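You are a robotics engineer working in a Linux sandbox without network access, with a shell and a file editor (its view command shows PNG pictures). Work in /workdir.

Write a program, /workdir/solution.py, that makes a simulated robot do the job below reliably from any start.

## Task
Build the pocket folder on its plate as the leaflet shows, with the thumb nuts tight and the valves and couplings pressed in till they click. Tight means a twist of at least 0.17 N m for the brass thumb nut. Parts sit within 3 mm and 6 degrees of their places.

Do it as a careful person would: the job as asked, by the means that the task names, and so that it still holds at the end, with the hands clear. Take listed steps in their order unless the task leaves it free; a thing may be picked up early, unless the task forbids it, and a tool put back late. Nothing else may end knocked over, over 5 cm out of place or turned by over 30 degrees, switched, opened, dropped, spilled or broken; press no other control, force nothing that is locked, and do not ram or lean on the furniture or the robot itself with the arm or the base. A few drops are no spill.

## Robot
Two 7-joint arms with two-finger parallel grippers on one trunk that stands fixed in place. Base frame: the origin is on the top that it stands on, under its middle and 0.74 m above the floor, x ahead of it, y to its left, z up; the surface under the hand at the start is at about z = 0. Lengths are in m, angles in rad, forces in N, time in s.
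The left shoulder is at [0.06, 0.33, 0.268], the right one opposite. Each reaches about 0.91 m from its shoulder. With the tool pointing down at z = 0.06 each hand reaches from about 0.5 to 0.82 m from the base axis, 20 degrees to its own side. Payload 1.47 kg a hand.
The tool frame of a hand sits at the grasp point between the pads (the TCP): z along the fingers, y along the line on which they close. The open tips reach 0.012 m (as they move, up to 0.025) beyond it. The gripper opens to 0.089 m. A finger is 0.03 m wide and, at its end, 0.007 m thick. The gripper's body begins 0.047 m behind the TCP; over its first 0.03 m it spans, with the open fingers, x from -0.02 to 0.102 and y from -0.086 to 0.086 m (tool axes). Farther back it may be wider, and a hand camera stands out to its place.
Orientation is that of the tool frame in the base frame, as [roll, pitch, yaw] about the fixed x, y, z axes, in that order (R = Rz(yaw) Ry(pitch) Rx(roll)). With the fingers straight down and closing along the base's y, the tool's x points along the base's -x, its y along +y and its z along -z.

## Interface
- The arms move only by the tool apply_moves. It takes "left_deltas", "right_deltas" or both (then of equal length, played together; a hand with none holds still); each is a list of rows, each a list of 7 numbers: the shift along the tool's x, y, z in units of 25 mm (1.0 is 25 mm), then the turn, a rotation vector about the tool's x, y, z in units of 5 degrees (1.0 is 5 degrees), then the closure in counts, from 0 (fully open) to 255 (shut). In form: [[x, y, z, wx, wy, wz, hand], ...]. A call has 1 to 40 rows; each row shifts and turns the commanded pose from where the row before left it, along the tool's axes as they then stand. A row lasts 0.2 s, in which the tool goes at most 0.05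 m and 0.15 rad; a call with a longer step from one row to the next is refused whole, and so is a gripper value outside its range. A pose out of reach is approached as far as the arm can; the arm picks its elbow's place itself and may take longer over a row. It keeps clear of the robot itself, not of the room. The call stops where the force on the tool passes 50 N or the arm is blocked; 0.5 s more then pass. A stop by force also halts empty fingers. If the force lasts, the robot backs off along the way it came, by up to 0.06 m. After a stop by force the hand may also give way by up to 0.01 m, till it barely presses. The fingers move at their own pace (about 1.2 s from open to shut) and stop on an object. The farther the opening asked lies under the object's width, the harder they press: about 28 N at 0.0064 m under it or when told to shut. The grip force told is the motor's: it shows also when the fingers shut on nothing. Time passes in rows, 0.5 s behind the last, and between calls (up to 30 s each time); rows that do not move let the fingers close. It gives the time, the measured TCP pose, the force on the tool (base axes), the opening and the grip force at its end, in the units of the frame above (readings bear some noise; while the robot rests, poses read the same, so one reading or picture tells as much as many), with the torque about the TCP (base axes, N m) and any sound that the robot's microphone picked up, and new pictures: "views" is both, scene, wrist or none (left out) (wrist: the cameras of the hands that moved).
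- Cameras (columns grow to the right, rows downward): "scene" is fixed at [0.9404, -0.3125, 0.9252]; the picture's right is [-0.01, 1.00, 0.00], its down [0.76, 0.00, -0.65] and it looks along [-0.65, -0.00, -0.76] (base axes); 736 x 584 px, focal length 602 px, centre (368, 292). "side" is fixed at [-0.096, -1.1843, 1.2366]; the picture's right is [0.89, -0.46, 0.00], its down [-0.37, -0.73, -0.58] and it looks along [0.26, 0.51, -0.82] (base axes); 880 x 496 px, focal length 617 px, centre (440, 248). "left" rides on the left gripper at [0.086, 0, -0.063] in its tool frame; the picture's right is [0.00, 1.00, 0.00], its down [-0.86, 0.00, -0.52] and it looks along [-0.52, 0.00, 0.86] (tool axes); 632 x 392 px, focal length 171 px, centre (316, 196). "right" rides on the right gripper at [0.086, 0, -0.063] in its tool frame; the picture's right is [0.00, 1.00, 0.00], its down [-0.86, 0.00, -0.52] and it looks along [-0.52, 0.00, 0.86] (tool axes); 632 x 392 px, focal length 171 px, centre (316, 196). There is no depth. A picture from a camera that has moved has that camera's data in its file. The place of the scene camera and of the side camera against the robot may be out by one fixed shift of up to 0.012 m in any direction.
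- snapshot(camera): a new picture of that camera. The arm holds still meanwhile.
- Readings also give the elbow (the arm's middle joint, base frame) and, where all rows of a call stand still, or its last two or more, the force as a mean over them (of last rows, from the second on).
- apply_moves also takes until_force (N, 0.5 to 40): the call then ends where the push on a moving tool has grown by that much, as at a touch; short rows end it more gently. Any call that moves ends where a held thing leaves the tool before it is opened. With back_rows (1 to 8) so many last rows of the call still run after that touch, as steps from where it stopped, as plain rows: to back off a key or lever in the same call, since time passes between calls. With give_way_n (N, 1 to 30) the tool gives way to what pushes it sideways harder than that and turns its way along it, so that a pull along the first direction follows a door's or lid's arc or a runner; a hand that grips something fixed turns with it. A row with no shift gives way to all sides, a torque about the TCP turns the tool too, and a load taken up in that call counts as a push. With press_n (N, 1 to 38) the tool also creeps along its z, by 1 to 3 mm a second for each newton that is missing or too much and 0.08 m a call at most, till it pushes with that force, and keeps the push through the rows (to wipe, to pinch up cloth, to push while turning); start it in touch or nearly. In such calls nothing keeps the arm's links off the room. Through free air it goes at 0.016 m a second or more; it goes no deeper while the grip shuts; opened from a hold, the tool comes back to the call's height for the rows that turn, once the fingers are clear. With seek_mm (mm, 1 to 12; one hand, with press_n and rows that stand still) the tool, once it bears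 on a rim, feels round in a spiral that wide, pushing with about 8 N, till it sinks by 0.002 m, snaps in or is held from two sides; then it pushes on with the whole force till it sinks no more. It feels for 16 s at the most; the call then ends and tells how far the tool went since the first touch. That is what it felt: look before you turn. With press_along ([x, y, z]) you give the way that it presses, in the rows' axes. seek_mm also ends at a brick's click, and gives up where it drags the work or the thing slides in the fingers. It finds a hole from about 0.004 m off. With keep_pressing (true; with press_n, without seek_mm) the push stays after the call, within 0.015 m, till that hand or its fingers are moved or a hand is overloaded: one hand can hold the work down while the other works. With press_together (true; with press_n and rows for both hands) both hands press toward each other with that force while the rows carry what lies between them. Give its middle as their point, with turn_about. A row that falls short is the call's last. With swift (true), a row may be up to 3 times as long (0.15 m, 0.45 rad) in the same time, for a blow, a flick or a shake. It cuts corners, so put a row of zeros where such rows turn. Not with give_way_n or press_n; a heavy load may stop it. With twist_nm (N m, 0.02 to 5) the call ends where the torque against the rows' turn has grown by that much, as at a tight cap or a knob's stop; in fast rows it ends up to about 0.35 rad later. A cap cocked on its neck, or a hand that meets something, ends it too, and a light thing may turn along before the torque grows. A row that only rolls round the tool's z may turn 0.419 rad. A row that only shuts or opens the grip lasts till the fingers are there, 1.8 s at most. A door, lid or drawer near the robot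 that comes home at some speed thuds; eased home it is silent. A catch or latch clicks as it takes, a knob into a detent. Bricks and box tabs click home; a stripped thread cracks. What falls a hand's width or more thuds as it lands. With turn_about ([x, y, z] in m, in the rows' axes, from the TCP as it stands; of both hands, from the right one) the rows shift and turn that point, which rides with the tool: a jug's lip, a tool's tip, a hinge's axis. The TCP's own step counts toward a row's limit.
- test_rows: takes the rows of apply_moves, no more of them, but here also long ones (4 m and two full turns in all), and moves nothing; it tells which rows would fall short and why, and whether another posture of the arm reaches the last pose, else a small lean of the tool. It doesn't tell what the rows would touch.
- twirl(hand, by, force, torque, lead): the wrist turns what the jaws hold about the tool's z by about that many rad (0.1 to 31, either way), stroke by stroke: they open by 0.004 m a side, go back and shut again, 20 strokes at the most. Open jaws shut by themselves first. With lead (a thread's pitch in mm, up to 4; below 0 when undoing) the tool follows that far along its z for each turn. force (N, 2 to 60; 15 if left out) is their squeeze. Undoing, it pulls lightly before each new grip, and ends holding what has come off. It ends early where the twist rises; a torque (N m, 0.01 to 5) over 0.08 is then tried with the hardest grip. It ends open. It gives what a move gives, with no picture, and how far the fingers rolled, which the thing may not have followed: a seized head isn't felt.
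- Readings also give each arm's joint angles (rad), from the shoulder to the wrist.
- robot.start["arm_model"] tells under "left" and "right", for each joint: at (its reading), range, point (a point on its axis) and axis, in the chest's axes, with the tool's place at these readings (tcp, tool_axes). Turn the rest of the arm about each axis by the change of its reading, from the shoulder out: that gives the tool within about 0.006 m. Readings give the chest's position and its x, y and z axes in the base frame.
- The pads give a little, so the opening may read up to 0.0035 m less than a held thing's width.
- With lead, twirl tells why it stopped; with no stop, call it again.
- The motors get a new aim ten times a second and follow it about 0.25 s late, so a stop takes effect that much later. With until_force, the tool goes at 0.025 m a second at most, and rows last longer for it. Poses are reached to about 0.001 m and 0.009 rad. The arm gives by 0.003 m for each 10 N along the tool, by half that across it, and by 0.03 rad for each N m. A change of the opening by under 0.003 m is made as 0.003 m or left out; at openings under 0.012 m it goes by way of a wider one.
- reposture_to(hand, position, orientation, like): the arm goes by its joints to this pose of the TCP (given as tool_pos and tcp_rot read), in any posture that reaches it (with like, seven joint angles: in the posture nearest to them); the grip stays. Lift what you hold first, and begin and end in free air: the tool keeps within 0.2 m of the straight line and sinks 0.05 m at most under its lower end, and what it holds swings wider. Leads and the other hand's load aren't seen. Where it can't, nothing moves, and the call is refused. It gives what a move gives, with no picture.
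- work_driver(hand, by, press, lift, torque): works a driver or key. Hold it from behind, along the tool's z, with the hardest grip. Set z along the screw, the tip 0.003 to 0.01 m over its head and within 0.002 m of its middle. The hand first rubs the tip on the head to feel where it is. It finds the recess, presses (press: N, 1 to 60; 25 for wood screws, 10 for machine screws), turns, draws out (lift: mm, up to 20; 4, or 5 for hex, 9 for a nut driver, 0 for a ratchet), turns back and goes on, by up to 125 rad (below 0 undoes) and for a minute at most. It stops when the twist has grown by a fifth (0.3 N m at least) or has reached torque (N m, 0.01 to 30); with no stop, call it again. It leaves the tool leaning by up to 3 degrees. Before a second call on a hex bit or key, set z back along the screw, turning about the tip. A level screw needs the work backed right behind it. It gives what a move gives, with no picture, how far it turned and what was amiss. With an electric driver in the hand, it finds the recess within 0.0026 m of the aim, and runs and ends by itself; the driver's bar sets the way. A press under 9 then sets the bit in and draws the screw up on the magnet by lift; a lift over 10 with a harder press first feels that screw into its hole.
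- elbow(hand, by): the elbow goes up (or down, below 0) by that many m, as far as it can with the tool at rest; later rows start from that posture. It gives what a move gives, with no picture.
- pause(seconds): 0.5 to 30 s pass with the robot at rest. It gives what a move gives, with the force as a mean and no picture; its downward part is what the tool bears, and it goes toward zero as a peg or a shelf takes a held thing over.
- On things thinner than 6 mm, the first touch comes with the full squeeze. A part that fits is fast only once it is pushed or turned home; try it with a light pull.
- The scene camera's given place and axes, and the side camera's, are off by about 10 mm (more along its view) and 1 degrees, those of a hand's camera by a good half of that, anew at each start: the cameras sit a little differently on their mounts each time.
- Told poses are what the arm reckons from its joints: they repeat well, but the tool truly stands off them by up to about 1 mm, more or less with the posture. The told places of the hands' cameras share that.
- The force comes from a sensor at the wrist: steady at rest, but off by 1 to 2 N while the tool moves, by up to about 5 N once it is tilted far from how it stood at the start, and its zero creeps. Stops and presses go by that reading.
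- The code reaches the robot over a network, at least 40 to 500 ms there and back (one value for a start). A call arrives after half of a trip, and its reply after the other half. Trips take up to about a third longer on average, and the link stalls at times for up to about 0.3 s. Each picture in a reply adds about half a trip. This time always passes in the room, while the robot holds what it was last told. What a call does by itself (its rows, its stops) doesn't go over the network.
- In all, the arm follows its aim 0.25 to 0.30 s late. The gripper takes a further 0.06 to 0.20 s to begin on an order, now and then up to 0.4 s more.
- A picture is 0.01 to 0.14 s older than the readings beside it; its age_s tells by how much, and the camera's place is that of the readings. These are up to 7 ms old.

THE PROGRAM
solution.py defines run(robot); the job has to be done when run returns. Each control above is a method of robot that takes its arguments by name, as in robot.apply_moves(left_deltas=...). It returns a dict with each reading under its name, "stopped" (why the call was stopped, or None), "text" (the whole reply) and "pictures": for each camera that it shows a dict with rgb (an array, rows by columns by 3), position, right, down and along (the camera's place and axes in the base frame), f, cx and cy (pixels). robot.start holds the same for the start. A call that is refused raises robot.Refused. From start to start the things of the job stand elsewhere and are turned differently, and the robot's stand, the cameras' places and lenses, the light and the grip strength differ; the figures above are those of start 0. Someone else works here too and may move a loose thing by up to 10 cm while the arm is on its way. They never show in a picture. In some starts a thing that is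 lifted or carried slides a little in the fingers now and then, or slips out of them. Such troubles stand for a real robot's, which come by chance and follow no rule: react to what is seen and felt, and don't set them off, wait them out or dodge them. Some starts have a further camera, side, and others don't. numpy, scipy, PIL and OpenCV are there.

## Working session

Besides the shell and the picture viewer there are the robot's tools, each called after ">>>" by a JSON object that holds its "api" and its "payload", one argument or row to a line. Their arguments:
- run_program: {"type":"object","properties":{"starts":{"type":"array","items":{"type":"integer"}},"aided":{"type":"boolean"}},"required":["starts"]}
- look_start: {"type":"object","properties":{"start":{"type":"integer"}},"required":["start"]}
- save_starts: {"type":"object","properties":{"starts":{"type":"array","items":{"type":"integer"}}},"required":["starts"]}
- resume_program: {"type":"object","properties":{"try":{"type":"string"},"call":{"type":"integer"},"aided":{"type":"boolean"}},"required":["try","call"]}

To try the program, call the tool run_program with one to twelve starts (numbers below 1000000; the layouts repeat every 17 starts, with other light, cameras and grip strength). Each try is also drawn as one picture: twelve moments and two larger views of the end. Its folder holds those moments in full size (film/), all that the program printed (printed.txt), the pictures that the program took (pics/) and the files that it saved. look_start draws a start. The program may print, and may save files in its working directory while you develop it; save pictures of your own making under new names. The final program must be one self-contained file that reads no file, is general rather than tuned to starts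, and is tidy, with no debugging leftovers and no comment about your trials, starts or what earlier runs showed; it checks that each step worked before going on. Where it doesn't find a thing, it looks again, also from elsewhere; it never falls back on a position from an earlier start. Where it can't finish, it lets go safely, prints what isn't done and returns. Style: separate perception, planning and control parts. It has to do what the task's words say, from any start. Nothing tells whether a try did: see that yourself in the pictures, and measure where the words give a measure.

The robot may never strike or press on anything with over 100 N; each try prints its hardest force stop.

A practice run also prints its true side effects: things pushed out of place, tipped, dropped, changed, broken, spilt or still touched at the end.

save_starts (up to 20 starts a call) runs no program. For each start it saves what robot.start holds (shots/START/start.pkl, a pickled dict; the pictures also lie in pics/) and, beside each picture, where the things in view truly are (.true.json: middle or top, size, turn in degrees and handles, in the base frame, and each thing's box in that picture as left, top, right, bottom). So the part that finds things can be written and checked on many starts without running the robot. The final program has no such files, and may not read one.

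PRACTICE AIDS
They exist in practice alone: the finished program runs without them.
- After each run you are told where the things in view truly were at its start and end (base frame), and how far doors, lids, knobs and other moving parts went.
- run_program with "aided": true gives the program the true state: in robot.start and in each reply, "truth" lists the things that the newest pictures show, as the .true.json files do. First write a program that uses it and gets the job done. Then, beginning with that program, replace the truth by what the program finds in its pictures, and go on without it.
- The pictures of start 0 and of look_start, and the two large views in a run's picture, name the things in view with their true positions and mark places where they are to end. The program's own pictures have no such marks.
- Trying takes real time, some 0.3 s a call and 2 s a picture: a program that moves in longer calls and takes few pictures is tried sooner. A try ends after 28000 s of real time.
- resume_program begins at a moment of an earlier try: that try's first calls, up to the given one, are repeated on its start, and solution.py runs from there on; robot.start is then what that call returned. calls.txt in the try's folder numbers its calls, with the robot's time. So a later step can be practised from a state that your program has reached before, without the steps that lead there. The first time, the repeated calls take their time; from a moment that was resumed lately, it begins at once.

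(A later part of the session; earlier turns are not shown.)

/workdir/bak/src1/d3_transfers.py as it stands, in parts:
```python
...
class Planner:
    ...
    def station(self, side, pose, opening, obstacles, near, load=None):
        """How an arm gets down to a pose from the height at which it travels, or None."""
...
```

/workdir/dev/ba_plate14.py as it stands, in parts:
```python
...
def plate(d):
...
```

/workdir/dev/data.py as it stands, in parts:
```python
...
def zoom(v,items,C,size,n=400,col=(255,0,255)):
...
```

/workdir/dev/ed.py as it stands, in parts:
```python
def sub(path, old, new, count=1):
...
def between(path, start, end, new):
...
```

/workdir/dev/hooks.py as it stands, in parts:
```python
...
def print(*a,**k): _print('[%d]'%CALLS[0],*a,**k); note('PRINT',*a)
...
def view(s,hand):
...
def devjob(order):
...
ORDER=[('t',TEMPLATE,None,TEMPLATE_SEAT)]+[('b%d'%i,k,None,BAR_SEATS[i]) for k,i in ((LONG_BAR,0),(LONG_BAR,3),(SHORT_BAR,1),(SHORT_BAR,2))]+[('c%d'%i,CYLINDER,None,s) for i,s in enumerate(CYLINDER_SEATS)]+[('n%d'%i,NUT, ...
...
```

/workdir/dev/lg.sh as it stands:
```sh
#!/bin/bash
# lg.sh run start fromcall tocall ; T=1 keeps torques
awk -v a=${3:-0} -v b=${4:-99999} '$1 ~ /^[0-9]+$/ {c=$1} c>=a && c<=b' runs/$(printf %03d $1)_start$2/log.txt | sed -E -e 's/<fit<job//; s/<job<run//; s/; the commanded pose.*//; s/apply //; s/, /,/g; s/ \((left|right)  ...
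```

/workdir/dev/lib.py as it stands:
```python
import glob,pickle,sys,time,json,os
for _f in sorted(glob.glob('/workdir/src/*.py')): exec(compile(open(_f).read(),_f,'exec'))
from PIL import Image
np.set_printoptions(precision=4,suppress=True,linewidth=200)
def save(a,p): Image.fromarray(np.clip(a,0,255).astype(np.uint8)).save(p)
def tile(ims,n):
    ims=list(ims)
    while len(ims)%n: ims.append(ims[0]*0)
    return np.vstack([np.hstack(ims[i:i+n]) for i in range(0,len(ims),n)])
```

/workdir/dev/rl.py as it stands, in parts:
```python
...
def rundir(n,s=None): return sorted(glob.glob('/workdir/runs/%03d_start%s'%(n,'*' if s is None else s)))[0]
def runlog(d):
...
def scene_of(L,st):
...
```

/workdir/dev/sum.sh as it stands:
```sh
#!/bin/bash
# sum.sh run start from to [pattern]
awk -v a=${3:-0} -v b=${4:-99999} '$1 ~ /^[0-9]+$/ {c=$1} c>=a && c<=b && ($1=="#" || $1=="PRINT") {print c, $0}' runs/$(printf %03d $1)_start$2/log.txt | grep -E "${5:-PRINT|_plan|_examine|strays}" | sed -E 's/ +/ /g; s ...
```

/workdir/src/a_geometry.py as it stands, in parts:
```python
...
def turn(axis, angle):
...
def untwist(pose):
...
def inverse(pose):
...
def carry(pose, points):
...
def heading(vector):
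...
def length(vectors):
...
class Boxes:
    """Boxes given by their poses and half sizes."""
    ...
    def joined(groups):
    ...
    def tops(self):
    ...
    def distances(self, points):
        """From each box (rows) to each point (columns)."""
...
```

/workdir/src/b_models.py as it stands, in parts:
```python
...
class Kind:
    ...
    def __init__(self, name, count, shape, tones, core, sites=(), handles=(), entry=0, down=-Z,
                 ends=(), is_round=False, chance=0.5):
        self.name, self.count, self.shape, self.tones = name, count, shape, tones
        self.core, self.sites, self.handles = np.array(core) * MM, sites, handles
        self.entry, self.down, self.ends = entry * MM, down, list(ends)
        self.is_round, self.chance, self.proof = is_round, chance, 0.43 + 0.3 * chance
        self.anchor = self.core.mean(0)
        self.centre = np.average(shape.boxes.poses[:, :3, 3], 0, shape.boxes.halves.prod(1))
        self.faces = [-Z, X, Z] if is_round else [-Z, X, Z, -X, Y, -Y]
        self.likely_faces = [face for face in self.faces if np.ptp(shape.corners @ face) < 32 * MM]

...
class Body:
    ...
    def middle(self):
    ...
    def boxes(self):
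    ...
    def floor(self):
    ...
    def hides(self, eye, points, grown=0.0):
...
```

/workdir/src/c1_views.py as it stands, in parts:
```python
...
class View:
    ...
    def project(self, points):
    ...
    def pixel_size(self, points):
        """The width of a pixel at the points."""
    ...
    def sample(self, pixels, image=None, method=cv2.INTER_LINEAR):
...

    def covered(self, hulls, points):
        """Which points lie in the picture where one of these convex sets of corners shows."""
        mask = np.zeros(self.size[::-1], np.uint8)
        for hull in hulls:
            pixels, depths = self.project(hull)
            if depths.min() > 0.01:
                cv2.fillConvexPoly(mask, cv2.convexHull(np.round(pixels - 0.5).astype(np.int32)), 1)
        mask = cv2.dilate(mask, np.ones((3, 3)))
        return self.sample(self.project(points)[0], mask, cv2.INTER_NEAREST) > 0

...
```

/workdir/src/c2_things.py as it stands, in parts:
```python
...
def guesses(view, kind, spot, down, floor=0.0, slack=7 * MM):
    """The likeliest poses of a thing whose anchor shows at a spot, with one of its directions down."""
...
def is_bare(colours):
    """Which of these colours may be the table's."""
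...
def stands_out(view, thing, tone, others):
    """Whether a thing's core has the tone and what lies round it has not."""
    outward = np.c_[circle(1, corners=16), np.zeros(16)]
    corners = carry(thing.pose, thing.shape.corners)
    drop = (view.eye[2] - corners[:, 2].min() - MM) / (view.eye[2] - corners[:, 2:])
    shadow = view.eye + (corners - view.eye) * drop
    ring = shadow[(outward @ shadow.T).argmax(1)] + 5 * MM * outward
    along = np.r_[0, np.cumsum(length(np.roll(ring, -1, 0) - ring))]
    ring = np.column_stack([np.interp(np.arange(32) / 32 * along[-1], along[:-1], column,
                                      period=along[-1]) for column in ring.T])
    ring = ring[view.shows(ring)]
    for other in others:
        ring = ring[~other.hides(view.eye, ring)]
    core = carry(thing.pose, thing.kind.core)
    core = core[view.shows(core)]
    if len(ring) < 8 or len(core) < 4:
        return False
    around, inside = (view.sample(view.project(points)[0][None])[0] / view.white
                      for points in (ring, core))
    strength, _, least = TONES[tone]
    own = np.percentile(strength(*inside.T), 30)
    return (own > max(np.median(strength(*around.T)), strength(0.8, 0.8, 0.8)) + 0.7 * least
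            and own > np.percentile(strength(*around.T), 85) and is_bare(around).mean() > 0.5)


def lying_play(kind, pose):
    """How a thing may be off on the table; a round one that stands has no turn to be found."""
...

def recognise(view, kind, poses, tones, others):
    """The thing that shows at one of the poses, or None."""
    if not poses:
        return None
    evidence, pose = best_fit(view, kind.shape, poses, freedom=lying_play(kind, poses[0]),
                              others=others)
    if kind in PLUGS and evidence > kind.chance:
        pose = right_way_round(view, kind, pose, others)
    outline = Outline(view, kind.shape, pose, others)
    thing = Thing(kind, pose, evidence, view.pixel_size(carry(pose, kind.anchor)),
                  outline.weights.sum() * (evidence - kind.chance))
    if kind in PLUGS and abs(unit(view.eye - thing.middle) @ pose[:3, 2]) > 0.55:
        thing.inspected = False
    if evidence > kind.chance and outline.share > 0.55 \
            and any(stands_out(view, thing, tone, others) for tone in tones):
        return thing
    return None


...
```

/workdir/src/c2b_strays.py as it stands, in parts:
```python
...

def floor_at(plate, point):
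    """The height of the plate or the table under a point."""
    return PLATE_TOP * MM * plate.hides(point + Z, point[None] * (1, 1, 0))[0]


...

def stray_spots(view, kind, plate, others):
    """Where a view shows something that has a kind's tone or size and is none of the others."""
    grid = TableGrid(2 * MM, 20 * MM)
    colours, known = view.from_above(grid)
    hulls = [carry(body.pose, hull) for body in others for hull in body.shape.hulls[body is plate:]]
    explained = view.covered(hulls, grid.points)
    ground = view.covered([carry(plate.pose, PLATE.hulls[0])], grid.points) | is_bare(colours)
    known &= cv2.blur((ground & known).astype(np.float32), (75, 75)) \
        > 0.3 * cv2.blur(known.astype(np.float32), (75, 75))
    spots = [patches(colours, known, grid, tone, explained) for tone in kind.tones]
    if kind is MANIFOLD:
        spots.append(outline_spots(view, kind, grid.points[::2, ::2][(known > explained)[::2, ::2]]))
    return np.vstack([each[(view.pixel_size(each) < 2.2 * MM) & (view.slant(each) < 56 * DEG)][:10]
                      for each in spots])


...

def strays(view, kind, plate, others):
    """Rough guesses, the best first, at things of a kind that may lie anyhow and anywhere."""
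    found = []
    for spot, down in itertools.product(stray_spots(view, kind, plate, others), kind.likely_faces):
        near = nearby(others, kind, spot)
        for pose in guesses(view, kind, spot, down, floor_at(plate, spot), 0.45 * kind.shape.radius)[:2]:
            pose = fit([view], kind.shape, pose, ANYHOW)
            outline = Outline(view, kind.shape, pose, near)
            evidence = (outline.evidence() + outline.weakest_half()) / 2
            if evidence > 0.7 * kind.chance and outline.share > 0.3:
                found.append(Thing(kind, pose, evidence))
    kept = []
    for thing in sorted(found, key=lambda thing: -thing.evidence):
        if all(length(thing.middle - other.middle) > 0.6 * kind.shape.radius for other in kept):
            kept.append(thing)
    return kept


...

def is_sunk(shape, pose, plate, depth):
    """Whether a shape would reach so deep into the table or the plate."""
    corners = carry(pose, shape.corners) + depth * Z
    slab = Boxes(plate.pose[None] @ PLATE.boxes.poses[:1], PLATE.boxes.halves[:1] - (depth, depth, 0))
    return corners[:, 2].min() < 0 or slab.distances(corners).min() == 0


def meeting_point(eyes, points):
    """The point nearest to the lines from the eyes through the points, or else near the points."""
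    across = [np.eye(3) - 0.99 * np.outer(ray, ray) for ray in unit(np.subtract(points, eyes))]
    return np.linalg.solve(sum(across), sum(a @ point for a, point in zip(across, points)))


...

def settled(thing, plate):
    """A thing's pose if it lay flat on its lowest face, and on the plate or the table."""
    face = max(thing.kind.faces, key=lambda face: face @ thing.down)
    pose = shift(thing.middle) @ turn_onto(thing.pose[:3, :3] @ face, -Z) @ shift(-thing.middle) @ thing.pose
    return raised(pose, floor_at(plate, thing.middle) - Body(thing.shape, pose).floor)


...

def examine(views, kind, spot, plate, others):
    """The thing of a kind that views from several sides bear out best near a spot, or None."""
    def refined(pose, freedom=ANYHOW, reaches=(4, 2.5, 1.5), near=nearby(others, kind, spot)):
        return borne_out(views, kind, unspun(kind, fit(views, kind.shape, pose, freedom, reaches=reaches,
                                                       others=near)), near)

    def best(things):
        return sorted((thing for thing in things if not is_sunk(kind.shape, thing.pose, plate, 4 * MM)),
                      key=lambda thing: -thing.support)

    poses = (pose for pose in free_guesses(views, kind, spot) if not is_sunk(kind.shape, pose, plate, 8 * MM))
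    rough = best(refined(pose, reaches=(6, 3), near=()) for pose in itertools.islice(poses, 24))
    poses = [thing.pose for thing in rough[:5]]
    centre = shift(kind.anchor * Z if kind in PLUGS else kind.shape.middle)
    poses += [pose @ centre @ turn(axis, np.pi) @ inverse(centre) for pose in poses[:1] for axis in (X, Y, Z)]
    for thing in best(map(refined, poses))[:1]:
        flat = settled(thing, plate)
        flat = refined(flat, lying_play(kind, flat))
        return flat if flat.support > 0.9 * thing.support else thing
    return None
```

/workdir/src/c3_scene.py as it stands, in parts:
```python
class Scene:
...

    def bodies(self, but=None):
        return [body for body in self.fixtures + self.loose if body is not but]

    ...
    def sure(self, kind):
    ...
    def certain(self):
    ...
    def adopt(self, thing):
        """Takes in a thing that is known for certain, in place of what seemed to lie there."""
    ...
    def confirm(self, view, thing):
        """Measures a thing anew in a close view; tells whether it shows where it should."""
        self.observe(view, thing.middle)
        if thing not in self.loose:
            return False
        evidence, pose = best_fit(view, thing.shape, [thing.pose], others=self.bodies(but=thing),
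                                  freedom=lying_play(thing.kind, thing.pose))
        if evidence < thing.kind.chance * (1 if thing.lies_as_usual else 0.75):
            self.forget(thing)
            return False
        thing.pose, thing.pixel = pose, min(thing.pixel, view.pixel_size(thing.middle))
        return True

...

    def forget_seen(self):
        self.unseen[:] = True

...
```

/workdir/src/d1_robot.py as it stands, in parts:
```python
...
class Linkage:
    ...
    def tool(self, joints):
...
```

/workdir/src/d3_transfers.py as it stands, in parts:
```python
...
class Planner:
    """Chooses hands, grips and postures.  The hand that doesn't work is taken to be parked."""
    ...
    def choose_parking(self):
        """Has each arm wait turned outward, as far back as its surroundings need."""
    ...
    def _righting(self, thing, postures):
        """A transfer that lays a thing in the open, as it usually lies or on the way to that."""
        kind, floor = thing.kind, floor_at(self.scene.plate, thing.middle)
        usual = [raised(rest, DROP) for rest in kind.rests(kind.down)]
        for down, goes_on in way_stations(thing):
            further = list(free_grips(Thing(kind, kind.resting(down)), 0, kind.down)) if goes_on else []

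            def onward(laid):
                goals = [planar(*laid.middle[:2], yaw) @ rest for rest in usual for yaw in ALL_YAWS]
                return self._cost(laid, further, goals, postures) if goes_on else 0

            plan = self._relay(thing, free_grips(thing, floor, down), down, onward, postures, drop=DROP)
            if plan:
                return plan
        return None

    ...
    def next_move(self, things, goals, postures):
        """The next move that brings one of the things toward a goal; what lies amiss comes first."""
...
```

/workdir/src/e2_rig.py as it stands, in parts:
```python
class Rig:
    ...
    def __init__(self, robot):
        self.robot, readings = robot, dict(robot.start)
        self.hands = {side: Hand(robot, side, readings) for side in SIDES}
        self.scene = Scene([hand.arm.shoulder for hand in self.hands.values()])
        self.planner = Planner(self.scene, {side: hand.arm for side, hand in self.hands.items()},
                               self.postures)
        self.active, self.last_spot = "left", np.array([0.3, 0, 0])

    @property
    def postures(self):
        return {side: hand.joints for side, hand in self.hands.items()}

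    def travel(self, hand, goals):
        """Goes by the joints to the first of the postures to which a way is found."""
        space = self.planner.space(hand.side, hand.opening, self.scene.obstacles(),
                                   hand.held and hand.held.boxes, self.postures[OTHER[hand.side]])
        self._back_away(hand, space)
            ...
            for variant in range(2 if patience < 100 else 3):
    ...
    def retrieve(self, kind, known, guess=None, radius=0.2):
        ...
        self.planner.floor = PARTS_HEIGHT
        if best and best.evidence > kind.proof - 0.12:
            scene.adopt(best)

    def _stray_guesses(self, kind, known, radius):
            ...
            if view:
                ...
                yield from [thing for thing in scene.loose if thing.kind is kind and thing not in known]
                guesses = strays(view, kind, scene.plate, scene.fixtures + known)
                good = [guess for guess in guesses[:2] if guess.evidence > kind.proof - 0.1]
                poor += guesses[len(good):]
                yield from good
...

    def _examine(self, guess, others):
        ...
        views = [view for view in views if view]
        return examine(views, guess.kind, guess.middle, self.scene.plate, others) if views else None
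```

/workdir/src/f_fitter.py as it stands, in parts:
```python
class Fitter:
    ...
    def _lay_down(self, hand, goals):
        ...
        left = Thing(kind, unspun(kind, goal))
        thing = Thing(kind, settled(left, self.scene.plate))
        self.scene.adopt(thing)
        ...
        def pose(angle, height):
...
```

```bash
cd /workdir; cat dev/ed.py; cat > /tmp/e.py <<'E'
exec(open('/workdir/dev/ed.py').read())
sub('c1_views','''    def covered(self, hulls, points):''','''    def colours_at(self, points):
        """The colours that show at a row of points, with the bare table as (1, 1, 1)."""
        return self.sample(self.project(points)[0][None])[0] / self.white

    def covered(self, hulls, points):''')
sub('c2_things','''    around, inside = (view.sample(view.project(points)[0][None])[0] / view.white
                      for points in (ring, core))
''','''    around, inside = view.colours_at(ring), view.colours_at(core)
''')
sub('c2_things','''def recognise(view,''','''def by_its_rings(views, kind, pose):
    """The same pose; for the manifold its reverse where that has the red ring in the right place."""
    def redness(pose):
        return np.mean([TONES["red"][0](*view.colours_at(carry(pose, kind.core)).T) for view in views])

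    reverse = pose @ turn(Z, np.pi)
    return reverse if kind is MANIFOLD and redness(reverse) > redness(pose) + 0.05 else pose


def recognise(view,''')
sub('c2b_strays','''def floor_at(plate, point):
    """The height of the plate or the table under a point."""
    return PLATE_TOP * MM * plate.hides(point + Z, point[None] * (1, 1, 0))[0]
''','''def slabs_of(floors):
    """The flat bodies of the plate and the rack, on which a part may come to lie."""
    return Boxes.joined([floor.boxes[:1] for floor in floors])


def floor_at(floors, point):
    """The height of the slab or the table under a point."""
    slabs = slabs_of(floors)
    return slabs.tops()[slabs.distances(np.r_[point[:2], 5 * MM][None])[:, 0] == 0].max(initial=0)
''')
sub('c2b_strays','def stray_spots(view, kind, plate, others)','def stray_spots(view, kind, floors, others)')
sub('c2b_strays','hulls[body is plate:]]','hulls[body in floors:]]')
sub('c2b_strays','''view.covered([carry(plate.pose, PLATE.hulls[0])], grid.points) | is_bare(colours)''','''is_bare(colours) \\
        | view.covered([carry(floor.pose, floor.shape.hulls[0]) for floor in floors], grid.points)''')
sub('c2b_strays','def strays(view, kind, plate, others)','def strays(view, kind, floors, others)')
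sub('c2b_strays','stray_spots(view, kind, plate, others), kind','stray_spots(view, kind, floors, others), kind')
sub('c2b_strays','floor_at(plate, spot)','floor_at(floors, spot)')
between('c2b_strays','def is_sunk(','def meeting_point','''def is_sunk(shape, pose, floors, depth):
    """Whether a shape would reach so deep into the table or a slab."""
    corners, slabs = carry(pose, shape.corners) + depth * Z, slabs_of(floors)
    cores = Boxes(slabs.poses, slabs.halves - (depth, depth, 0))
    return corners[:, 2].min() < 0 or cores.distances(corners).min() == 0


''')
sub('c2b_strays','def settled(thing, plate)','def settled(thing, floors)')
sub('c2b_strays','and on the plate or the table."""','and on a slab or the table."""')
sub('c2b_strays','floor_at(plate, thing.middle)','floor_at(floors, thing.middle)')
sub('c2b_strays','def examine(views, kind, spot, plate, others)','def examine(views, kind, spot, floors, others)')
sub('c2b_strays','thing.pose, plate, 4 * MM','thing.pose, floors, 4 * MM')
sub('c2b_strays','pose, plate, 8 * MM','pose, floors, 8 * MM')
sub('c2b_strays','''        flat = settled(thing, plate)
        flat = refined(flat, lying_play(kind, flat))
        return flat if flat.support > 0.9 * thing.support else thing
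''','''        flat = settled(thing, floors)
        flat = refined(flat, lying_play(kind, flat))
        if flat.support > 0.9 * thing.support:
            thing = flat
        elif thing.floor > floor_at(floors, thing.middle) + 2 * MM:
            thing.evidence -= 0.05
        thing.pose = by_its_rings(views, kind, thing.pose)
        return thing
''')
sub('c3_scene','''    def bodies(self, but=None):''','''    @property
    def floors(self):
        return [self.plate] + self.sure(RACK)

    def bodies(self, but=None):''')
sub('c3_scene','''        thing.pose, thing.pixel = pose, min(thing.pixel, view.pixel_size(thing.middle))
''','''        thing.pose = by_its_rings([view], thing.kind, pose)
        thing.pixel = min(thing.pixel, view.pixel_size(thing.middle))
''')
s=open('/workdir/src/d3_transfers.py').read().replace('floor_at(self.scene.plate,','floor_at(self.scene.floors,'); open('/workdir/src/d3_transfers.py','w').write(s)
sub('f_fitter','settled(left, self.scene.plate)','settled(left, self.scene.floors)')
sub('b_models','0.43 + 0.3 * chance','0.18 + 0.8 * chance')
sub('e2_rig','''        if best and best.evidence > kind.proof - 0.12:''','''        if best and best.evidence > 0.85 * kind.proof:''')
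sub('e2_rig','''                guesses = strays(view, kind, scene.plate, scene.fixtures + known)
                good = [guess for guess in guesses[:2] if guess.evidence > kind.proof - 0.1]
''','''                guesses = [guess for guess in strays(view, kind, scene.floors, scene.fixtures + known)
                           if scene.is_open_table(guess.middle)]
                good = [guess for guess in guesses[:2] if guess.evidence > 0.45]
''')
sub('e2_rig','self.scene.plate, others) if views','self.scene.floors, others) if views')
sub('c3_scene','''    def forget_seen(self):''','''    def is_open_table(self, point):
        """Whether a point lies within the arms' reach and clear of the robot's own feet."""
        gaps = Boxes.joined([foot.boxes for foot in self.feet]).distances(point[None])
        return gaps.min() > 0.015 and min(length(point - foot.middle) for foot in self.feet) < 0.72

    def forget_seen(self):''')
E
python /tmp/e.py; grep -n "plate" src/c2b_strays.py; cat dev/t27.py | cut -c1-250
```

```text
def sub(path, old, new, count=1):
    path='/workdir/src/'+path if '/' not in path else path
    s=open(path).read(); assert old in s, (path, old); open(path,'w').write(s.replace(old,new,count))
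def between(path, start, end, new):
    path='/workdir/src/'+path if '/' not in path else path
    s=open(path).read(); a=s.index(start); b=len(s) if end is None else s.index(end,a+1); open(path,'w').write(s[:a]+new+s[b:])
6:def floor_at(plate, point):
7:    """The height of the plate or the table under a point."""
8:    return PLATE_TOP * MM * plate.hides(point + Z, point[None] * (1, 1, 0))[0]
15:def stray_spots(view, kind, plate, others):
19:    hulls = [carry(body.pose, hull) for body in others for hull in body.shape.hulls[body is plate:]]
21:    ground = view.covered([carry(plate.pose, PLATE.hulls[0])], grid.points) | is_bare(colours)
49:def strays(view, kind, plate, others):
52:    for spot, down in itertools.product(stray_spots(view, kind, plate, others), kind.likely_faces):
54:        for pose in guesses(view, kind, spot, down, floor_at(plate, spot), 0.45 * kind.shape.radius)[:2]:
76:def is_sunk(shape, pose, plate, depth):
77:    """Whether a shape would reach so deep into the table or the plate."""
79:    slab = Boxes(plate.pose[None] @ PLATE.boxes.poses[:1], PLATE.boxes.halves[:1] - (depth, depth, 0))
107:def settled(thing, plate):
108:    """A thing's pose if it lay flat on its lowest face, and on the plate or the table."""
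111:    return raised(pose, floor_at(plate, thing.middle) - Body(thing.shape, pose).floor)
119:def examine(views, kind, spot, plate, others):
126:        return sorted((thing for thing in things if not is_sunk(kind.shape, thing.pose, plate, 4 * MM)),
129:    poses = (pose for pose in free_guesses(views, kind, spot) if not is_sunk(kind.shape, pose, plate, 8 * MM))
135:        flat = settled(thing, plate)
exec(open('/workdir/dev/t23.py').read().split("if __name__")[0])
ims=[]
for j,(n,L,D,V) in enumerate(drops()):
    if len(V)<3 or D['at'][2]>0.06: continue
    k=KN[D['kind']]; sc,_=scene_of(L,V[0].state); sc.loose=[t for t in sc.loose if t.support>6]
    t=time.time(); T=examine(V[1:],k,D['at']+(0.006,-0.005,0.004),sc.plate,sc.bodies())
    print(n,k.name,len(V)-1,'ev %.2f lean %.0f floor %.1f'%(T.evidence,T.lean/DEG,T.floor/MM),D['truth']['tilt'],D['truth']['foot_top_z'],'%.0fs'%(time.time()-t))
    ims.append(zoom(V[1],[(k.shape,T.pose)],D['at'],2.4*k.shape.radius,260))
save(tile(ims,6),'/workdir/pics/a.png')Traceback (most recent call last):
  File "/tmp/e.py", line 2, in <module>
    sub('c1_views','''    def covered(self, hulls, points):''','''    def colours_at(self, points):
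    ~~~^^^^^^^^^^^^^^^^^^^^^^^^^^^^^^^^^^^^^^^^^^^^^^^^^^^^^^^^^^^^^^^^^^^^^^^^^^^^^^^^^^^^^^^^^^^^
            """The colours that show at a row of points, with the bare table as (1, 1, 1)."""
            ^^^^^^^^^^^^^^^^^^^^^^^^^^^^^^^^^^^^^^^^^^^^^^^^^^^^^^^^^^^^^^^^^^^^^^^^^^^^^^^^^
            return self.sample(self.project(points)[0][None])[0] / self.white
            ^^^^^^^^^^^^^^^^^^^^^^^^^^^^^^^^^^^^^^^^^^^^^^^^^^^^^^^^^^^^^^^^^
    
    
        def covered(self, hulls, points):''')
        ^^^^^^^^^^^^^^^^^^^^^^^^^^^^^^^^^^^^^
  File "<string>", line 3, in sub
FileNotFoundError: [Errno 2] No such file or directory: '/workdir/src/c1_views'
```

```bash
cd /workdir; sed -i "s#'/workdir/src/'+path if#'/workdir/src/'+path.removesuffix('.py')+'.py' if#" dev/ed.py; python /tmp/e.py; grep -n "plate" src/c2b_strays.py; cat > /tmp/a2.py <<'E'
exec(open('/workdir/dev/rl.py').read())
L,V=runlog(rundir(31,78))
for i,v in enumerate(V):
    if 210<v.call<225:
        sc,_=scene_of(L,v.state); known=sc.certain()
        S=strays(v,CYLINDER,sc.floors,sc.fixtures+known)
        print(i,v.call,v.tag[:25],[(round(t.evidence,2),np.round(t.middle,3),np.round(t.down,1)) for t in S],len(sc.floors))
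        if S: 
            t=examine([v],CYLINDER,S[0].middle,sc.floors,sc.fixtures+known); print(t.evidence,t.middle,t.down,t.floor)
            cv2.imwrite('/tmp/a.png',zoom(v,[(t.shape,t.pose)],t.middle,0.2,400)[...,::-1]); 
            pl=Planner(sc,_,v.joints); pl.choose_parking(); pl.floor=PARTS_HEIGHT; sc.adopt(t); m=pl.next_move([t],[sc.plate.pose@CYLINDER_SEATS[1]],v.joints); print(m and (m.cost,m.station.side,len(m.goals))); break
i=123; sc,_=scene_of(L,V[i].state); t=examine(V[i-2:i+1],MANIFOLD,np.array([.273,.533,.011]),sc.floors,sc.bodies()); print(np.degrees(heading(t.pose[:3,0])))
E
OMP_NUM_THREADS=1 python /tmp/a2.py
```

```text
7:    """The flat bodies of the plate and the rack, on which a part may come to lie."""
38 214 look<look_at<_stray_guess [(np.float64(0.8), array([ 0.402, -0.164,  0.034]), array([-0.,  0., -1.])), (np.float64(0.58), array([ 0.4  , -0.196,  0.036]), array([-0.1,  0. ,  1. ]))] 2
0.8466855096217413 [ 0.4035 -0.1642  0.0339] [-0.0055  0.1145 -0.9934] 0.017051721131504962
(np.float64(1.6029988633545873), 'right', 1)
104.8848693484348
```

```bash
cd /workdir; cat > solution.py <<'E'
exec(open('/workdir/dev/hooks.py').read())
run=devjob(ORDER)
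E
free -m
```

```text
               total        used        free      shared  buff/cache   available
Mem:            3984         345        3498          13         372        3638
Swap:              0           0           0
```

>>> {"api": "run_program", "payload": {
  "starts": [85,86,87,88,89,90],
  "aided": true
}}

```text
start 85: the program ran to its end; ended at 2403 s after 1300 calls; force stops 0; side effects: none; picture: runs/032_start85/film.png
truly, at the start (base frame, m): pocket template middle [0.391, 0.017, 0.013], turned 21.0 degrees; long folding bar middle [0.064, -0.148, 0.014], turned -103.0 degrees; air cylinder middle [0.233, -0.559, 0.015], turned -174.0 degrees; short folding bar middle [0.255, 0.103, 0.014], turned -95.0 degrees; air cylinder middle [0.117, -0.537, 0.015], turned -94.0 degrees; short folding bar middle [0.119, 0.012, 0.014], turned 76.0 degrees; air cylinder middle [0.337, -0.756, 0.015], turned -90.0 degrees; long folding bar middle [0.225, -0.017, 0.014], turned 122.0 degrees; air cylinder middle [0.123, -0.838, 0.015], turned 15.0 degrees; air manifold middle [0.428, 0.191, 0.011], turned 0.0 degrees; brass thumb nut middle [0.114, -0.406, 0.007], turned 101.0 degrees; throttle valve middle [0.524, -0.49, 0.007], turned 128.0 degrees; brass thumb nut middle [0.419, -0.721, 0.007], turned 70.0 degrees; throttle valve middle [0.132, -0.627, 0.007], turned -134.0 degrees; brass thumb nut middle [0.31, -0.632, 0.007], turned 118.0 degrees; throttle valve middle [0.152, -0.763, 0.007], turned -122.0 degrees
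truly, at the end (base frame, m): pocket template middle [0.371, 0.018, 0.013], turned 21.0 degrees; long folding bar middle [0.358, -0.381, 0.028], turned 177.0 degrees; air cylinder middle [0.356, -0.18, 0.029], turned 3.0 degrees; short folding bar middle [0.274, -0.262, 0.028], turned 63.0 degrees; air cylinder middle [0.24, -0.245, 0.029], turned 63.0 degrees; short folding bar middle [0.274, -0.338, 0.028], turned 116.0 degrees; air cylinder middle [0.239, -0.355, 0.029], turned 117.0 degrees; long folding bar middle [0.358, -0.219, 0.028], turned 3.0 degrees; air cylinder middle [0.356, -0.419, 0.029], turned 178.0 degrees; air manifold middle [0.449, -0.3, 0.025], turned -90.0 degrees; brass thumb nut middle [0.354, -0.45, 0.051], turned -180.0 degrees; throttle valve middle [0.357, -0.417, 0.051], turned 54.0 degrees; brass thumb nut middle [0.212, -0.231, 0.051], turned -86.0 degrees; throttle valve middle [0.357, -0.182, 0.051], turned -42.0 degrees; brass thumb nut middle [0.354, -0.15, 0.051], turned 176.0 degrees; throttle valve middle [0.242, -0.246, 0.051], turned -34.0 degrees
[79] template: it lies otherwise than it seemed
[86] template: it lies otherwise than it seemed
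[93] template: it lies otherwise than it seemed
[121] template: it lies otherwise than it seemed
[149] template: it lies otherwise than it seemed
[156] template: it lies otherwise than it seemed
[163] template: it lies otherwise than it seemed
[170] template: it lies otherwise than it seemed
[177] template: it lies otherwise than it seemed
[184] template: it lies otherwise than it seemed
[191] template: it lies otherwise than it seemed
[198] template: it lies otherwise than it seemed
[202] STOP t a template could not be fitted
[211] long bar: the long bar slipped out of the fingers
[232] long bar: the long bar slipped out of the fingers
[323] short bar: the short bar slipped out of the fingers
[350] short bar: the short bar slipped out of the fingers
[402] cylinder: the cylinder slipped out of the fingers
[1129] red coupling: it has been laid down and must be looked at anew
[1199] green coupling: the right arm found no way
[1272] fitted 19, clock 2403 cpu 300 real 2824 views 157

start 86: the program ran to its end; ended at 2907 s after 1369 calls; force stops 0; side effects: none; picture: runs/032_start86/film.png
truly, at the start (base frame, m): pocket template middle [0.371, -0.019, 0.013], turned 40.0 degrees; long folding bar middle [0.197, -0.022, 0.014], turned 137.0 degrees; air cylinder middle [0.183, -0.839, 0.015], turned 16.0 degrees; short folding bar middle [0.165, 0.079, 0.014], turned -20.0 degrees; air cylinder middle [0.353, -0.802, 0.015], turned 101.0 degrees; short folding bar middle [0.108, -0.221, 0.014], turned -40.0 degrees; air cylinder middle [0.143, -0.464, 0.015], turned 81.0 degrees; long folding bar middle [0.441, 0.239, 0.014], turned -95.0 degrees; air cylinder middle [0.539, -0.723, 0.015], turned 77.0 degrees; air manifold middle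 [0.319, 0.148, 0.011], turned 39.0 degrees; brass thumb nut middle [0.518, -0.478, 0.007], turned 23.0 degrees; throttle valve middle [0.145, -0.616, 0.007], turned -56.0 degrees; brass thumb nut middle [0.233, -0.53, 0.007], turned -47.0 degrees; throttle valve middle [0.328, -0.588, 0.007], turned 69.0 degrees; brass thumb nut middle [0.215, -0.638, 0.007], turned 49.0 degrees; throttle valve middle [0.548, -0.609, 0.007], turned -46.0 degrees
truly, at the end (base frame, m): pocket template middle [0.345, -0.301, 0.027], turned -90.0 degrees; long folding bar middle [0.358, -0.219, 0.028], turned 4.0 degrees; air cylinder middle [0.355, -0.18, 0.029], turned 3.0 degrees; short folding bar middle [0.274, -0.262, 0.028], turned 64.0 degrees; air cylinder middle [0.239, -0.244, 0.029], turned 64.0 degrees; short folding bar middle [0.274, -0.338, 0.028], turned 116.0 degrees; air cylinder middle [0.356, -0.419, 0.029], turned 177.0 degrees; long folding bar middle [0.358, -0.381, 0.028], turned 177.0 degrees; air cylinder middle [0.24, -0.355, 0.029], turned 117.0 degrees; air manifold middle [0.449, -0.301, 0.025], turned -90.0 degrees; brass thumb nut middle [0.354, -0.45, 0.051], turned 12.0 degrees; throttle valve middle [0.356, -0.182, 0.052], turned -27.0 degrees; brass thumb nut middle [0.354, -0.15, 0.051], turned -21.0 degrees; throttle valve middle [0.243, -0.354, 0.052], turned -10.0 degrees; brass thumb nut middle [0.212, -0.369, 0.051], turned -165.0 degrees; throttle valve middle [0.357, -0.417, 0.051], turned 19.0 degrees
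[103] long bar: it lies otherwise than it seemed
[825] valve: it doesn't go into its place
[1011] valve: it doesn't go into its place
[1170] red coupling: the right arm found no way
[1340] fitted 20, clock 2907 cpu 122 real 3303 views 106

start 87: the program ran to its end; ended at 2543 s after 1367 calls; force stops 0; side effects: none; picture: runs/032_start87/film.png
truly, at the start (base frame, m): pocket template middle [0.642, 0.349, 0.013], turned -8.0 degrees; long folding bar middle [0.487, 0.434, 0.014], turned -86.0 degrees; air cylinder middle [0.179, 0.319, 0.015], turned 140.0 degrees; short folding bar middle [0.585, 0.479, 0.014], turned -152.0 degrees; air cylinder middle [0.154, 0.078, 0.015], turned 43.0 degrees; short folding bar middle [0.239, 0.469, 0.014], turned 40.0 degrees; air cylinder middle [-0.169, 0.029, 0.015], turned -132.0 degrees; long folding bar middle [0.316, 0.587, 0.014], turned -119.0 degrees; air cylinder middle [0.002, 0.167, 0.015], turned -125.0 degrees; air manifold middle [0.524, 0.614, 0.011], turned -38.0 degrees; brass thumb nut middle [0.051, -0.067, 0.007], turned -167.0 degrees; throttle valve middle [0.147, -0.002, 0.007], turned -68.0 degrees; brass thumb nut middle [0.117, -0.034, 0.007], turned -145.0 degrees; throttle valve middle [-0.037, -0.105, 0.007], turned -128.0 degrees; brass thumb nut middle [0.098, 0.251, 0.007], turned -43.0 degrees; throttle valve middle [0.207, 0.006, 0.007], turned -25.0 degrees
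truly, at the end (base frame, m): pocket template middle [0.385, 0.181, 0.027], turned -135.0 degrees; long folding bar middle [0.338, 0.114, 0.028], turned 132.0 degrees; air cylinder middle [0.31, 0.088, 0.029], turned 132.0 degrees; short folding bar middle [0.362, 0.257, 0.028], turned 19.0 degrees; air cylinder middle [0.477, 0.257, 0.029], turned -42.0 degrees; short folding bar middle [0.309, 0.203, 0.028], turned 72.0 degrees; air cylinder middle [0.272, 0.216, 0.029], turned 72.0 degrees; long folding bar middle [0.452, 0.228, 0.028], turned -42.0 degrees; air cylinder middle [0.35, 0.293, 0.029], turned 19.0 degrees; air manifold middle [0.459, 0.107, 0.025], turned -135.0 degrees; brass thumb nut middle [0.243, 0.225, 0.051], turned -170.0 degrees; throttle valve middle [0.35, 0.291, 0.051], turned -44.0 degrees; brass thumb nut middle [0.34, 0.323, 0.051], turned -103.0 degrees; throttle valve middle [0.312, 0.09, 0.052], turned 51.0 degrees; brass thumb nut middle [0.286, 0.068, 0.051], turned 54.0 degrees; throttle valve middle [0.476, 0.255, 0.052], turned -115.0 degrees
[99] no view: the right arm found no way
[99] no view: the right arm found no way
[99] no view: the right arm found no way
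[99] no view: the right arm found no way
[99] no view: the right arm found no way
[99] no view: the right arm found no way
[99] no view: the right arm found no way
[99] no view: the right arm found no way
[103] no view: the right arm found no way
[103] no view: the right arm found no way
[145] template: it lies otherwise than it seemed
[708] thumb nut: the right hand fell short of its goal
[730] thumb nut: the left arm found no way
[747] thumb nut: the right hand fell short of its goal
[770] thumb nut: the left arm found no way
[781] thumb nut: the left hand fell short of its goal
[1228] green coupling: it has been laid down and must be looked at anew
[1300] fitted 20, clock 2543 cpu 492 real 3187 views 127

start 88: the program ran to its end; ended at 2648 s after 1231 calls; force stops 0; side effects: none; picture: runs/032_start88/film.png
truly, at the start (base frame, m): pocket template middle [0.564, 0.542, 0.013], turned 70.0 degrees; long folding bar middle [0.029, 0.591, 0.014], turned -89.0 degrees; air cylinder middle [0.207, -0.118, 0.015], turned -65.0 degrees; short folding bar middle [0.225, 0.597, 0.014], turned -107.0 degrees; air cylinder middle [0.253, -0.289, 0.015], turned -13.0 degrees; short folding bar middle [0.003, 0.432, 0.014], turned -132.0 degrees; air cylinder middle [0.403, -0.308, 0.015], turned 141.0 degrees; long folding bar middle [0.384, 0.512, 0.014], turned -20.0 degrees; air cylinder middle [0.568, -0.088, 0.015], turned 95.0 degrees; air manifold middle [0.328, 0.692, 0.011], turned -161.0 degrees; brass thumb nut middle [0.196, -0.236, 0.007], turned 167.0 degrees; throttle valve middle [0.354, -0.213, 0.007], turned -57.0 degrees; brass thumb nut middle [0.183, -0.041, 0.007], turned -113.0 degrees; throttle valve middle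 [0.439, -0.015, 0.007], turned -6.0 degrees; brass thumb nut middle [0.086, 0.028, 0.007], turned 16.0 degrees; throttle valve middle [0.297, -0.204, 0.007], turned 145.0 degrees
truly, at the end (base frame, m): pocket template middle [0.344, 0.2, 0.027], turned -90.0 degrees; long folding bar middle [0.358, 0.119, 0.028], turned 177.0 degrees; air cylinder middle [0.356, 0.32, 0.029], turned 3.0 degrees; short folding bar middle [0.273, 0.239, 0.028], turned 64.0 degrees; air cylinder middle [0.356, 0.08, 0.029], turned 178.0 degrees; short folding bar middle [0.274, 0.163, 0.028], turned 117.0 degrees; air cylinder middle [0.24, 0.146, 0.029], turned 117.0 degrees; long folding bar middle [0.358, 0.281, 0.028], turned 3.0 degrees; air cylinder middle [0.238, 0.255, 0.029], turned 63.0 degrees; air manifold middle [0.45, 0.201, 0.025], turned -90.0 degrees; brass thumb nut middle [0.212, 0.131, 0.051], turned 49.0 degrees; throttle valve middle [0.356, 0.317, 0.051], turned -87.0 degrees; brass thumb nut middle [0.212, 0.269, 0.051], turned 84.0 degrees; throttle valve middle [0.356, 0.083, 0.051], turned 18.0 degrees; brass thumb nut middle [0.354, 0.05, 0.051], turned 104.0 degrees; throttle valve middle [0.242, 0.147, 0.051], turned 155.0 degrees
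[159] template: it lies otherwise than it seemed
[166] template: it lies otherwise than it seemed
[173] template: it lies otherwise than it seemed
[386] cylinder: the cylinder slipped out of the fingers
[881] valve: the valve slipped out of the fingers
[1010] valve: it lies otherwise than it seemed
[1226] fitted 20, clock 2648 cpu 274 real 3044 views 138

start 89: the program ran to its end; ended at 2506 s after 1151 calls; force stops 0; side effects: none; picture: runs/032_start89/film.png
truly, at the start (base frame, m): pocket template middle [0.448, 0.593, 0.013], turned -159.0 degrees; long folding bar middle [0.094, 0.476, 0.014], turned -98.0 degrees; air cylinder middle [0.215, -0.061, 0.015], turned 91.0 degrees; short folding bar middle [0.099, 0.652, 0.014], turned -27.0 degrees; air cylinder middle [0.501, 0.212, 0.015], turned -94.0 degrees; short folding bar middle [0.312, 0.802, 0.014], turned -173.0 degrees; air cylinder middle [0.278, 0.089, 0.015], turned 120.0 degrees; long folding bar middle [0.214, 0.71, 0.014], turned -95.0 degrees; air cylinder middle [0.474, -0.178, 0.015], turned -170.0 degrees; air manifold middle [0.472, 0.791, 0.011], turned -99.0 degrees; brass thumb nut middle [0.088, -0.115, 0.007], turned 16.0 degrees; throttle valve middle [0.609, 0.031, 0.007], turned -74.0 degrees; brass thumb nut middle [0.131, 0.166, 0.007], turned -114.0 degrees; throttle valve middle [0.518, 0.159, 0.007], turned -167.0 degrees; brass thumb nut middle [0.176, -0.229, 0.007], turned 152.0 degrees; throttle valve middle [0.155, 0.024, 0.007], turned -110.0 degrees
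truly, at the end (base frame, m): pocket template middle [0.343, 0.301, 0.027], turned -90.0 degrees; long folding bar middle [0.359, 0.219, 0.028], turned 177.0 degrees; air cylinder middle [0.241, 0.356, 0.029], turned 64.0 degrees; short folding bar middle [0.274, 0.262, 0.028], turned 117.0 degrees; air cylinder middle [0.357, 0.42, 0.029], turned 3.0 degrees; short folding bar middle [0.274, 0.338, 0.028], turned 63.0 degrees; air cylinder middle [0.357, 0.181, 0.029], turned 176.0 degrees; long folding bar middle [0.358, 0.382, 0.028], turned 3.0 degrees; air cylinder middle [0.24, 0.246, 0.029], turned 116.0 degrees; air manifold middle [0.449, 0.3, 0.025], turned -90.0 degrees; brass thumb nut middle [0.212, 0.231, 0.051], turned -93.0 degrees; throttle valve middle [0.243, 0.354, 0.051], turned -27.0 degrees; brass thumb nut middle [0.212, 0.369, 0.051], turned 34.0 degrees; throttle valve middle [0.357, 0.183, 0.052], turned 68.0 degrees; brass thumb nut middle [0.354, 0.15, 0.051], turned -16.0 degrees; throttle valve middle [0.242, 0.246, 0.051], turned -102.0 degrees
[187] short bar: the short bar slipped out of the fingers
[326] thumb nut: the thumb nut slipped out of the fingers
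[1133] fitted 20, clock 2506 cpu 109 real 2827 views 98

start 90: the program ran to its end; ended at 4152 s after 2410 calls; force stops 0; side effects: none; picture: runs/032_start90/film.png
truly, at the start (base frame, m): pocket template middle [0.439, 0.036, 0.013], turned 27.0 degrees; long folding bar middle [0.091, -0.041, 0.014], turned 102.0 degrees; air cylinder middle [0.133, -0.67, 0.015], turned 22.0 degrees; short folding bar middle [0.264, 0.02, 0.014], turned 105.0 degrees; air cylinder middle [0.322, -0.57, 0.015], turned -120.0 degrees; short folding bar middle [0.102, 0.078, 0.014], turned -23.0 degrees; air cylinder middle [0.323, -0.716, 0.015], turned 162.0 degrees; long folding bar middle [0.267, 0.095, 0.014], turned 172.0 degrees; air cylinder middle [0.228, -0.85, 0.015], turned 92.0 degrees; air manifold middle [0.376, 0.204, 0.011], turned -178.0 degrees; brass thumb nut middle [0.086, -0.418, 0.007], turned -32.0 degrees; throttle valve middle [0.526, -0.586, 0.007], turned 172.0 degrees; brass thumb nut middle [0.119, -0.54, 0.007], turned -118.0 degrees; throttle valve middle [0.246, -0.781, 0.007], turned 165.0 degrees; brass thumb nut middle [0.15, -0.468, 0.007], turned -161.0 degrees; throttle valve middle [0.411, -0.505, 0.007], turned -117.0 degrees
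truly, at the end (base frame, m): pocket template middle [0.344, -0.3, 0.027], turned -90.0 degrees; long folding bar middle [0.358, -0.381, 0.028], turned 177.0 degrees; air cylinder middle [0.356, -0.419, 0.029], turned 177.0 degrees; short folding bar middle [0.274, -0.263, 0.028], turned 64.0 degrees; air cylinder middle [0.356, -0.181, 0.029], turned 3.0 degrees; short folding bar middle [0.275, -0.338, 0.028], turned 117.0 degrees; air cylinder middle [0.239, -0.245, 0.029], turned 63.0 degrees; long folding bar middle [0.358, -0.219, 0.028], turned 3.0 degrees; air cylinder middle [0.24, -0.355, 0.029], turned 117.0 degrees; air manifold middle [0.448, -0.299, 0.025], turned -90.0 degrees; brass thumb nut middle [0.354, -0.45, 0.051], turned 85.0 degrees; throttle valve middle [0.242, -0.355, 0.051], turned -1.0 degrees; brass thumb nut middle [0.212, -0.231, 0.051], turned -39.0 degrees; throttle valve middle [0.356, -0.183, 0.051], turned -43.0 degrees; brass thumb nut middle [0.212, -0.369, 0.051], turned -168.0 degrees; throttle valve middle [0.355, -0.416, 0.051], turned -148.0 degrees
[464] thumb nut: the right hand met something on its way
[925] valve: it doesn't go into its place
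[993] valve: it has been laid down and must be looked at anew
[1031] valve: it doesn't lie where it was seen
[1098] valve: the valve slipped out of the fingers
[1225] no view: the left arm found no way
[1377] red coupling: the red coupling slipped out of the fingers
[1397] red coupling: the right hand met something on its way
[1404] red coupling: it lies otherwise than it seemed
[1565] red coupling: it doesn't go into its place
[1591] red coupling: it doesn't lie where it was seen
[1734] red coupling: it doesn't go into its place
[1893] red coupling: it doesn't go into its place
[2053] red coupling: it doesn't go into its place
[2213] red coupling: it doesn't go into its place
[2378] fitted 20, clock 4152 cpu 267 real 4897 views 227
```

```bash
cd /workdir; W=150 dev/lg.sh 32 85 68 130 | grep -E "#|PRINT|snap" | head -50;  W=150 dev/sum.sh 32 88 140 180 "PRINT|_plan|confirm|search"
```

```text
69 snap right look<look_at<inspect view 19
 # inspect valve [ 0.302 -0.556 0.007] sup 96 px 0.48 ev 0.64 cpu 2.9
72 snap right look<look_at<inspect view 20
 # inspect red coupling [ 0.532 -0.556 0.009] sup 334 px 0.47 ev 0.73 cpu 1.5
 # search True lacks [] cpu 22.5
 # search True lacks []
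 # _plan template left c1.1 tilt-0 op12 at [0.39 0.018 0.012]
79 snap left _go_to<_take<fit view 21
 # confirm True ev 0.90 sup 542 [0.3903 0.0169 0.0128] cpu 1.5
PRINT template: it lies otherwise than it seemed
83 snap left look<look_at<look_round view 22
 # search True lacks []
 # _plan template left c0.9 tilt0 op12 at [0.39 0.017 0.013]
86 snap left _go_to<_take<fit view 23
 # confirm True ev 0.91 sup 940 [0.3902 0.017 0.0127] cpu 1.4
PRINT template: it lies otherwise than it seemed
90 snap left look<look_at<look_round view 24
 # search True lacks []
 # _plan template left c0.8 tilt0 op12 at [0.39 0.017 0.013]
93 snap left _go_to<_take<fit view 25
 # confirm True ev 0.91 sup 1348 [0.3902 0.017 0.0128] cpu 1.6
PRINT template: it lies otherwise than it seemed
97 snap left look<look_at<look_round view 26
 # search True lacks []
 # _plan SHOVE template left c-2.9 tilt0 op0 at [0.39 0.017 0.013] cpu 24.0
101 snap left _go_to<_shove<fit view 27
 # confirm True ev 0.91 sup 1744 [0.3903 0.0184 0.0123] cpu 1.2
108 snap left look<look_at<_stray_guesses view 28
111 snap left look<look_at<_examine view 29
114 snap left look<look_at<_examine view 30
117 snap left look<look_at<_examine view 31
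 # _examine guess [0.388 0.018 0.012] ev 0.88 -> ev 0.89 [0.388 0.018 0.013] down [ 0. -0.01 -1. ] floor -0.1 cpu 6.6
 # search True lacks []
 # _plan template left c0.7 tilt-0 op12 at [0.388 0.018 0.013]
121 snap left _go_to<_take<fit view 32
 # confirm True ev 0.90 sup 904 [0.3873 0.0172 0.013 ] cpu 1.6
PRINT template: it lies otherwise than it seemed
125 snap left look<look_at<look_round view 33
 # search True lacks []
 # _plan SHOVE template left c-3.0 tilt0 op0 at [0.387 0.017 0.013] cpu 24.5
129 snap left _go_to<_shove<fit view 34
 # confirm True ev 0.91 sup 1331 [0.3878 0.0171 0.0128] cpu 1.2
149 search False lacks [('valve', 1)] cpu 75.5
149 search True lacks [('valve', 1)]
149 _plan template left c1.1 tilt-0 op12 at [.565 .542 .012]
159 confirm True ev .91 sup 734 [.5637 .5422 .0121] cpu 1.2
159 PRINT template: it lies otherwise than it seemed
163 search True lacks [('valve', 1)]
163 _plan template left c1.0 tilt0 op12 at [.564 .542 .012]
166 confirm True ev .92 sup 1155 [.5636 .5417 .0119] cpu 1.2
166 PRINT template: it lies otherwise than it seemed
170 search True lacks [('valve', 1)]
170 _plan template left c1.0 tilt0 op12 at [.564 .542 .012]
173 confirm True ev .92 sup 1570 [.5634 .5417 .012] cpu 1.4
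173 PRINT template: it lies otherwise than it seemed
177 search True lacks [('valve', 1)]
177 _plan SHOVE template left c-2.1 tilt0 op0 at [.563 .542 .012] cpu 25.0
```

```bash
cd /workdir; cat > /tmp/a3.py <<'E'
exec(open('/workdir/dev/rl.py').read())
ims=[]
for s,call in ((85,79),(88,159),(87,145),(86,103)):
    L,V=runlog(rundir(32,s)); i=[k for k,v in enumerate(V) if v.call==call][0]; v=V[i]
    sc,_=scene_of(L,v.state); old=list(sc.loose); t=min([t for t in sc.loose if t.support>50],key=lambda t:length(t.middle[:2]-v.tool[:2,3])); p0=t.pose.copy()
    sc.confirm(v,t); print(s,t.kind.name,np.round(untwist(inverse(p0)@t.pose)*[1e3,1e3,1e3,57,57,57],1))
    near=[o for o in sc.loose if length(o.middle-t.middle)<0.13 and o is not t]
    for o in near: print('  ',o.kind.name,np.round(o.middle-t.middle,3),'ev %.2f sup %.0f'%(o.evidence,o.support),'old' if o in old else 'NEW')
    ims.append(zoom(v,[(o.shape,o.pose) for o in near+[t]],t.middle,0.22,400))
cv2.imwrite('/tmp/a.png',np.hstack(ims)[...,::-1])
E
OMP_NUM_THREADS=1 python /tmp/a3.py
```

```text
85 template [-0.8 -0.3  0.3 -0.4 -0.3 -0.4]
   valve [ 0.055  0.01  -0.006] ev 0.33 sup 4 NEW
88 template [ 1.4 -0.2 -0.2 -0.2 -0.1 -0. ]
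   valve [ 0.016  0.053 -0.005] ev 0.34 sup 4 NEW
87 template [ 0.2  0.   0.2 -0.1 -0.1 -0.3]
   valve [-0.021  0.064 -0.006] ev 0.36 sup 3 NEW
86 long bar [-2.2 -0.8 -0.   0.2  0.1  0.2]
   short bar [-0.032  0.101  0.   ] ev 0.66 sup 51 old
```

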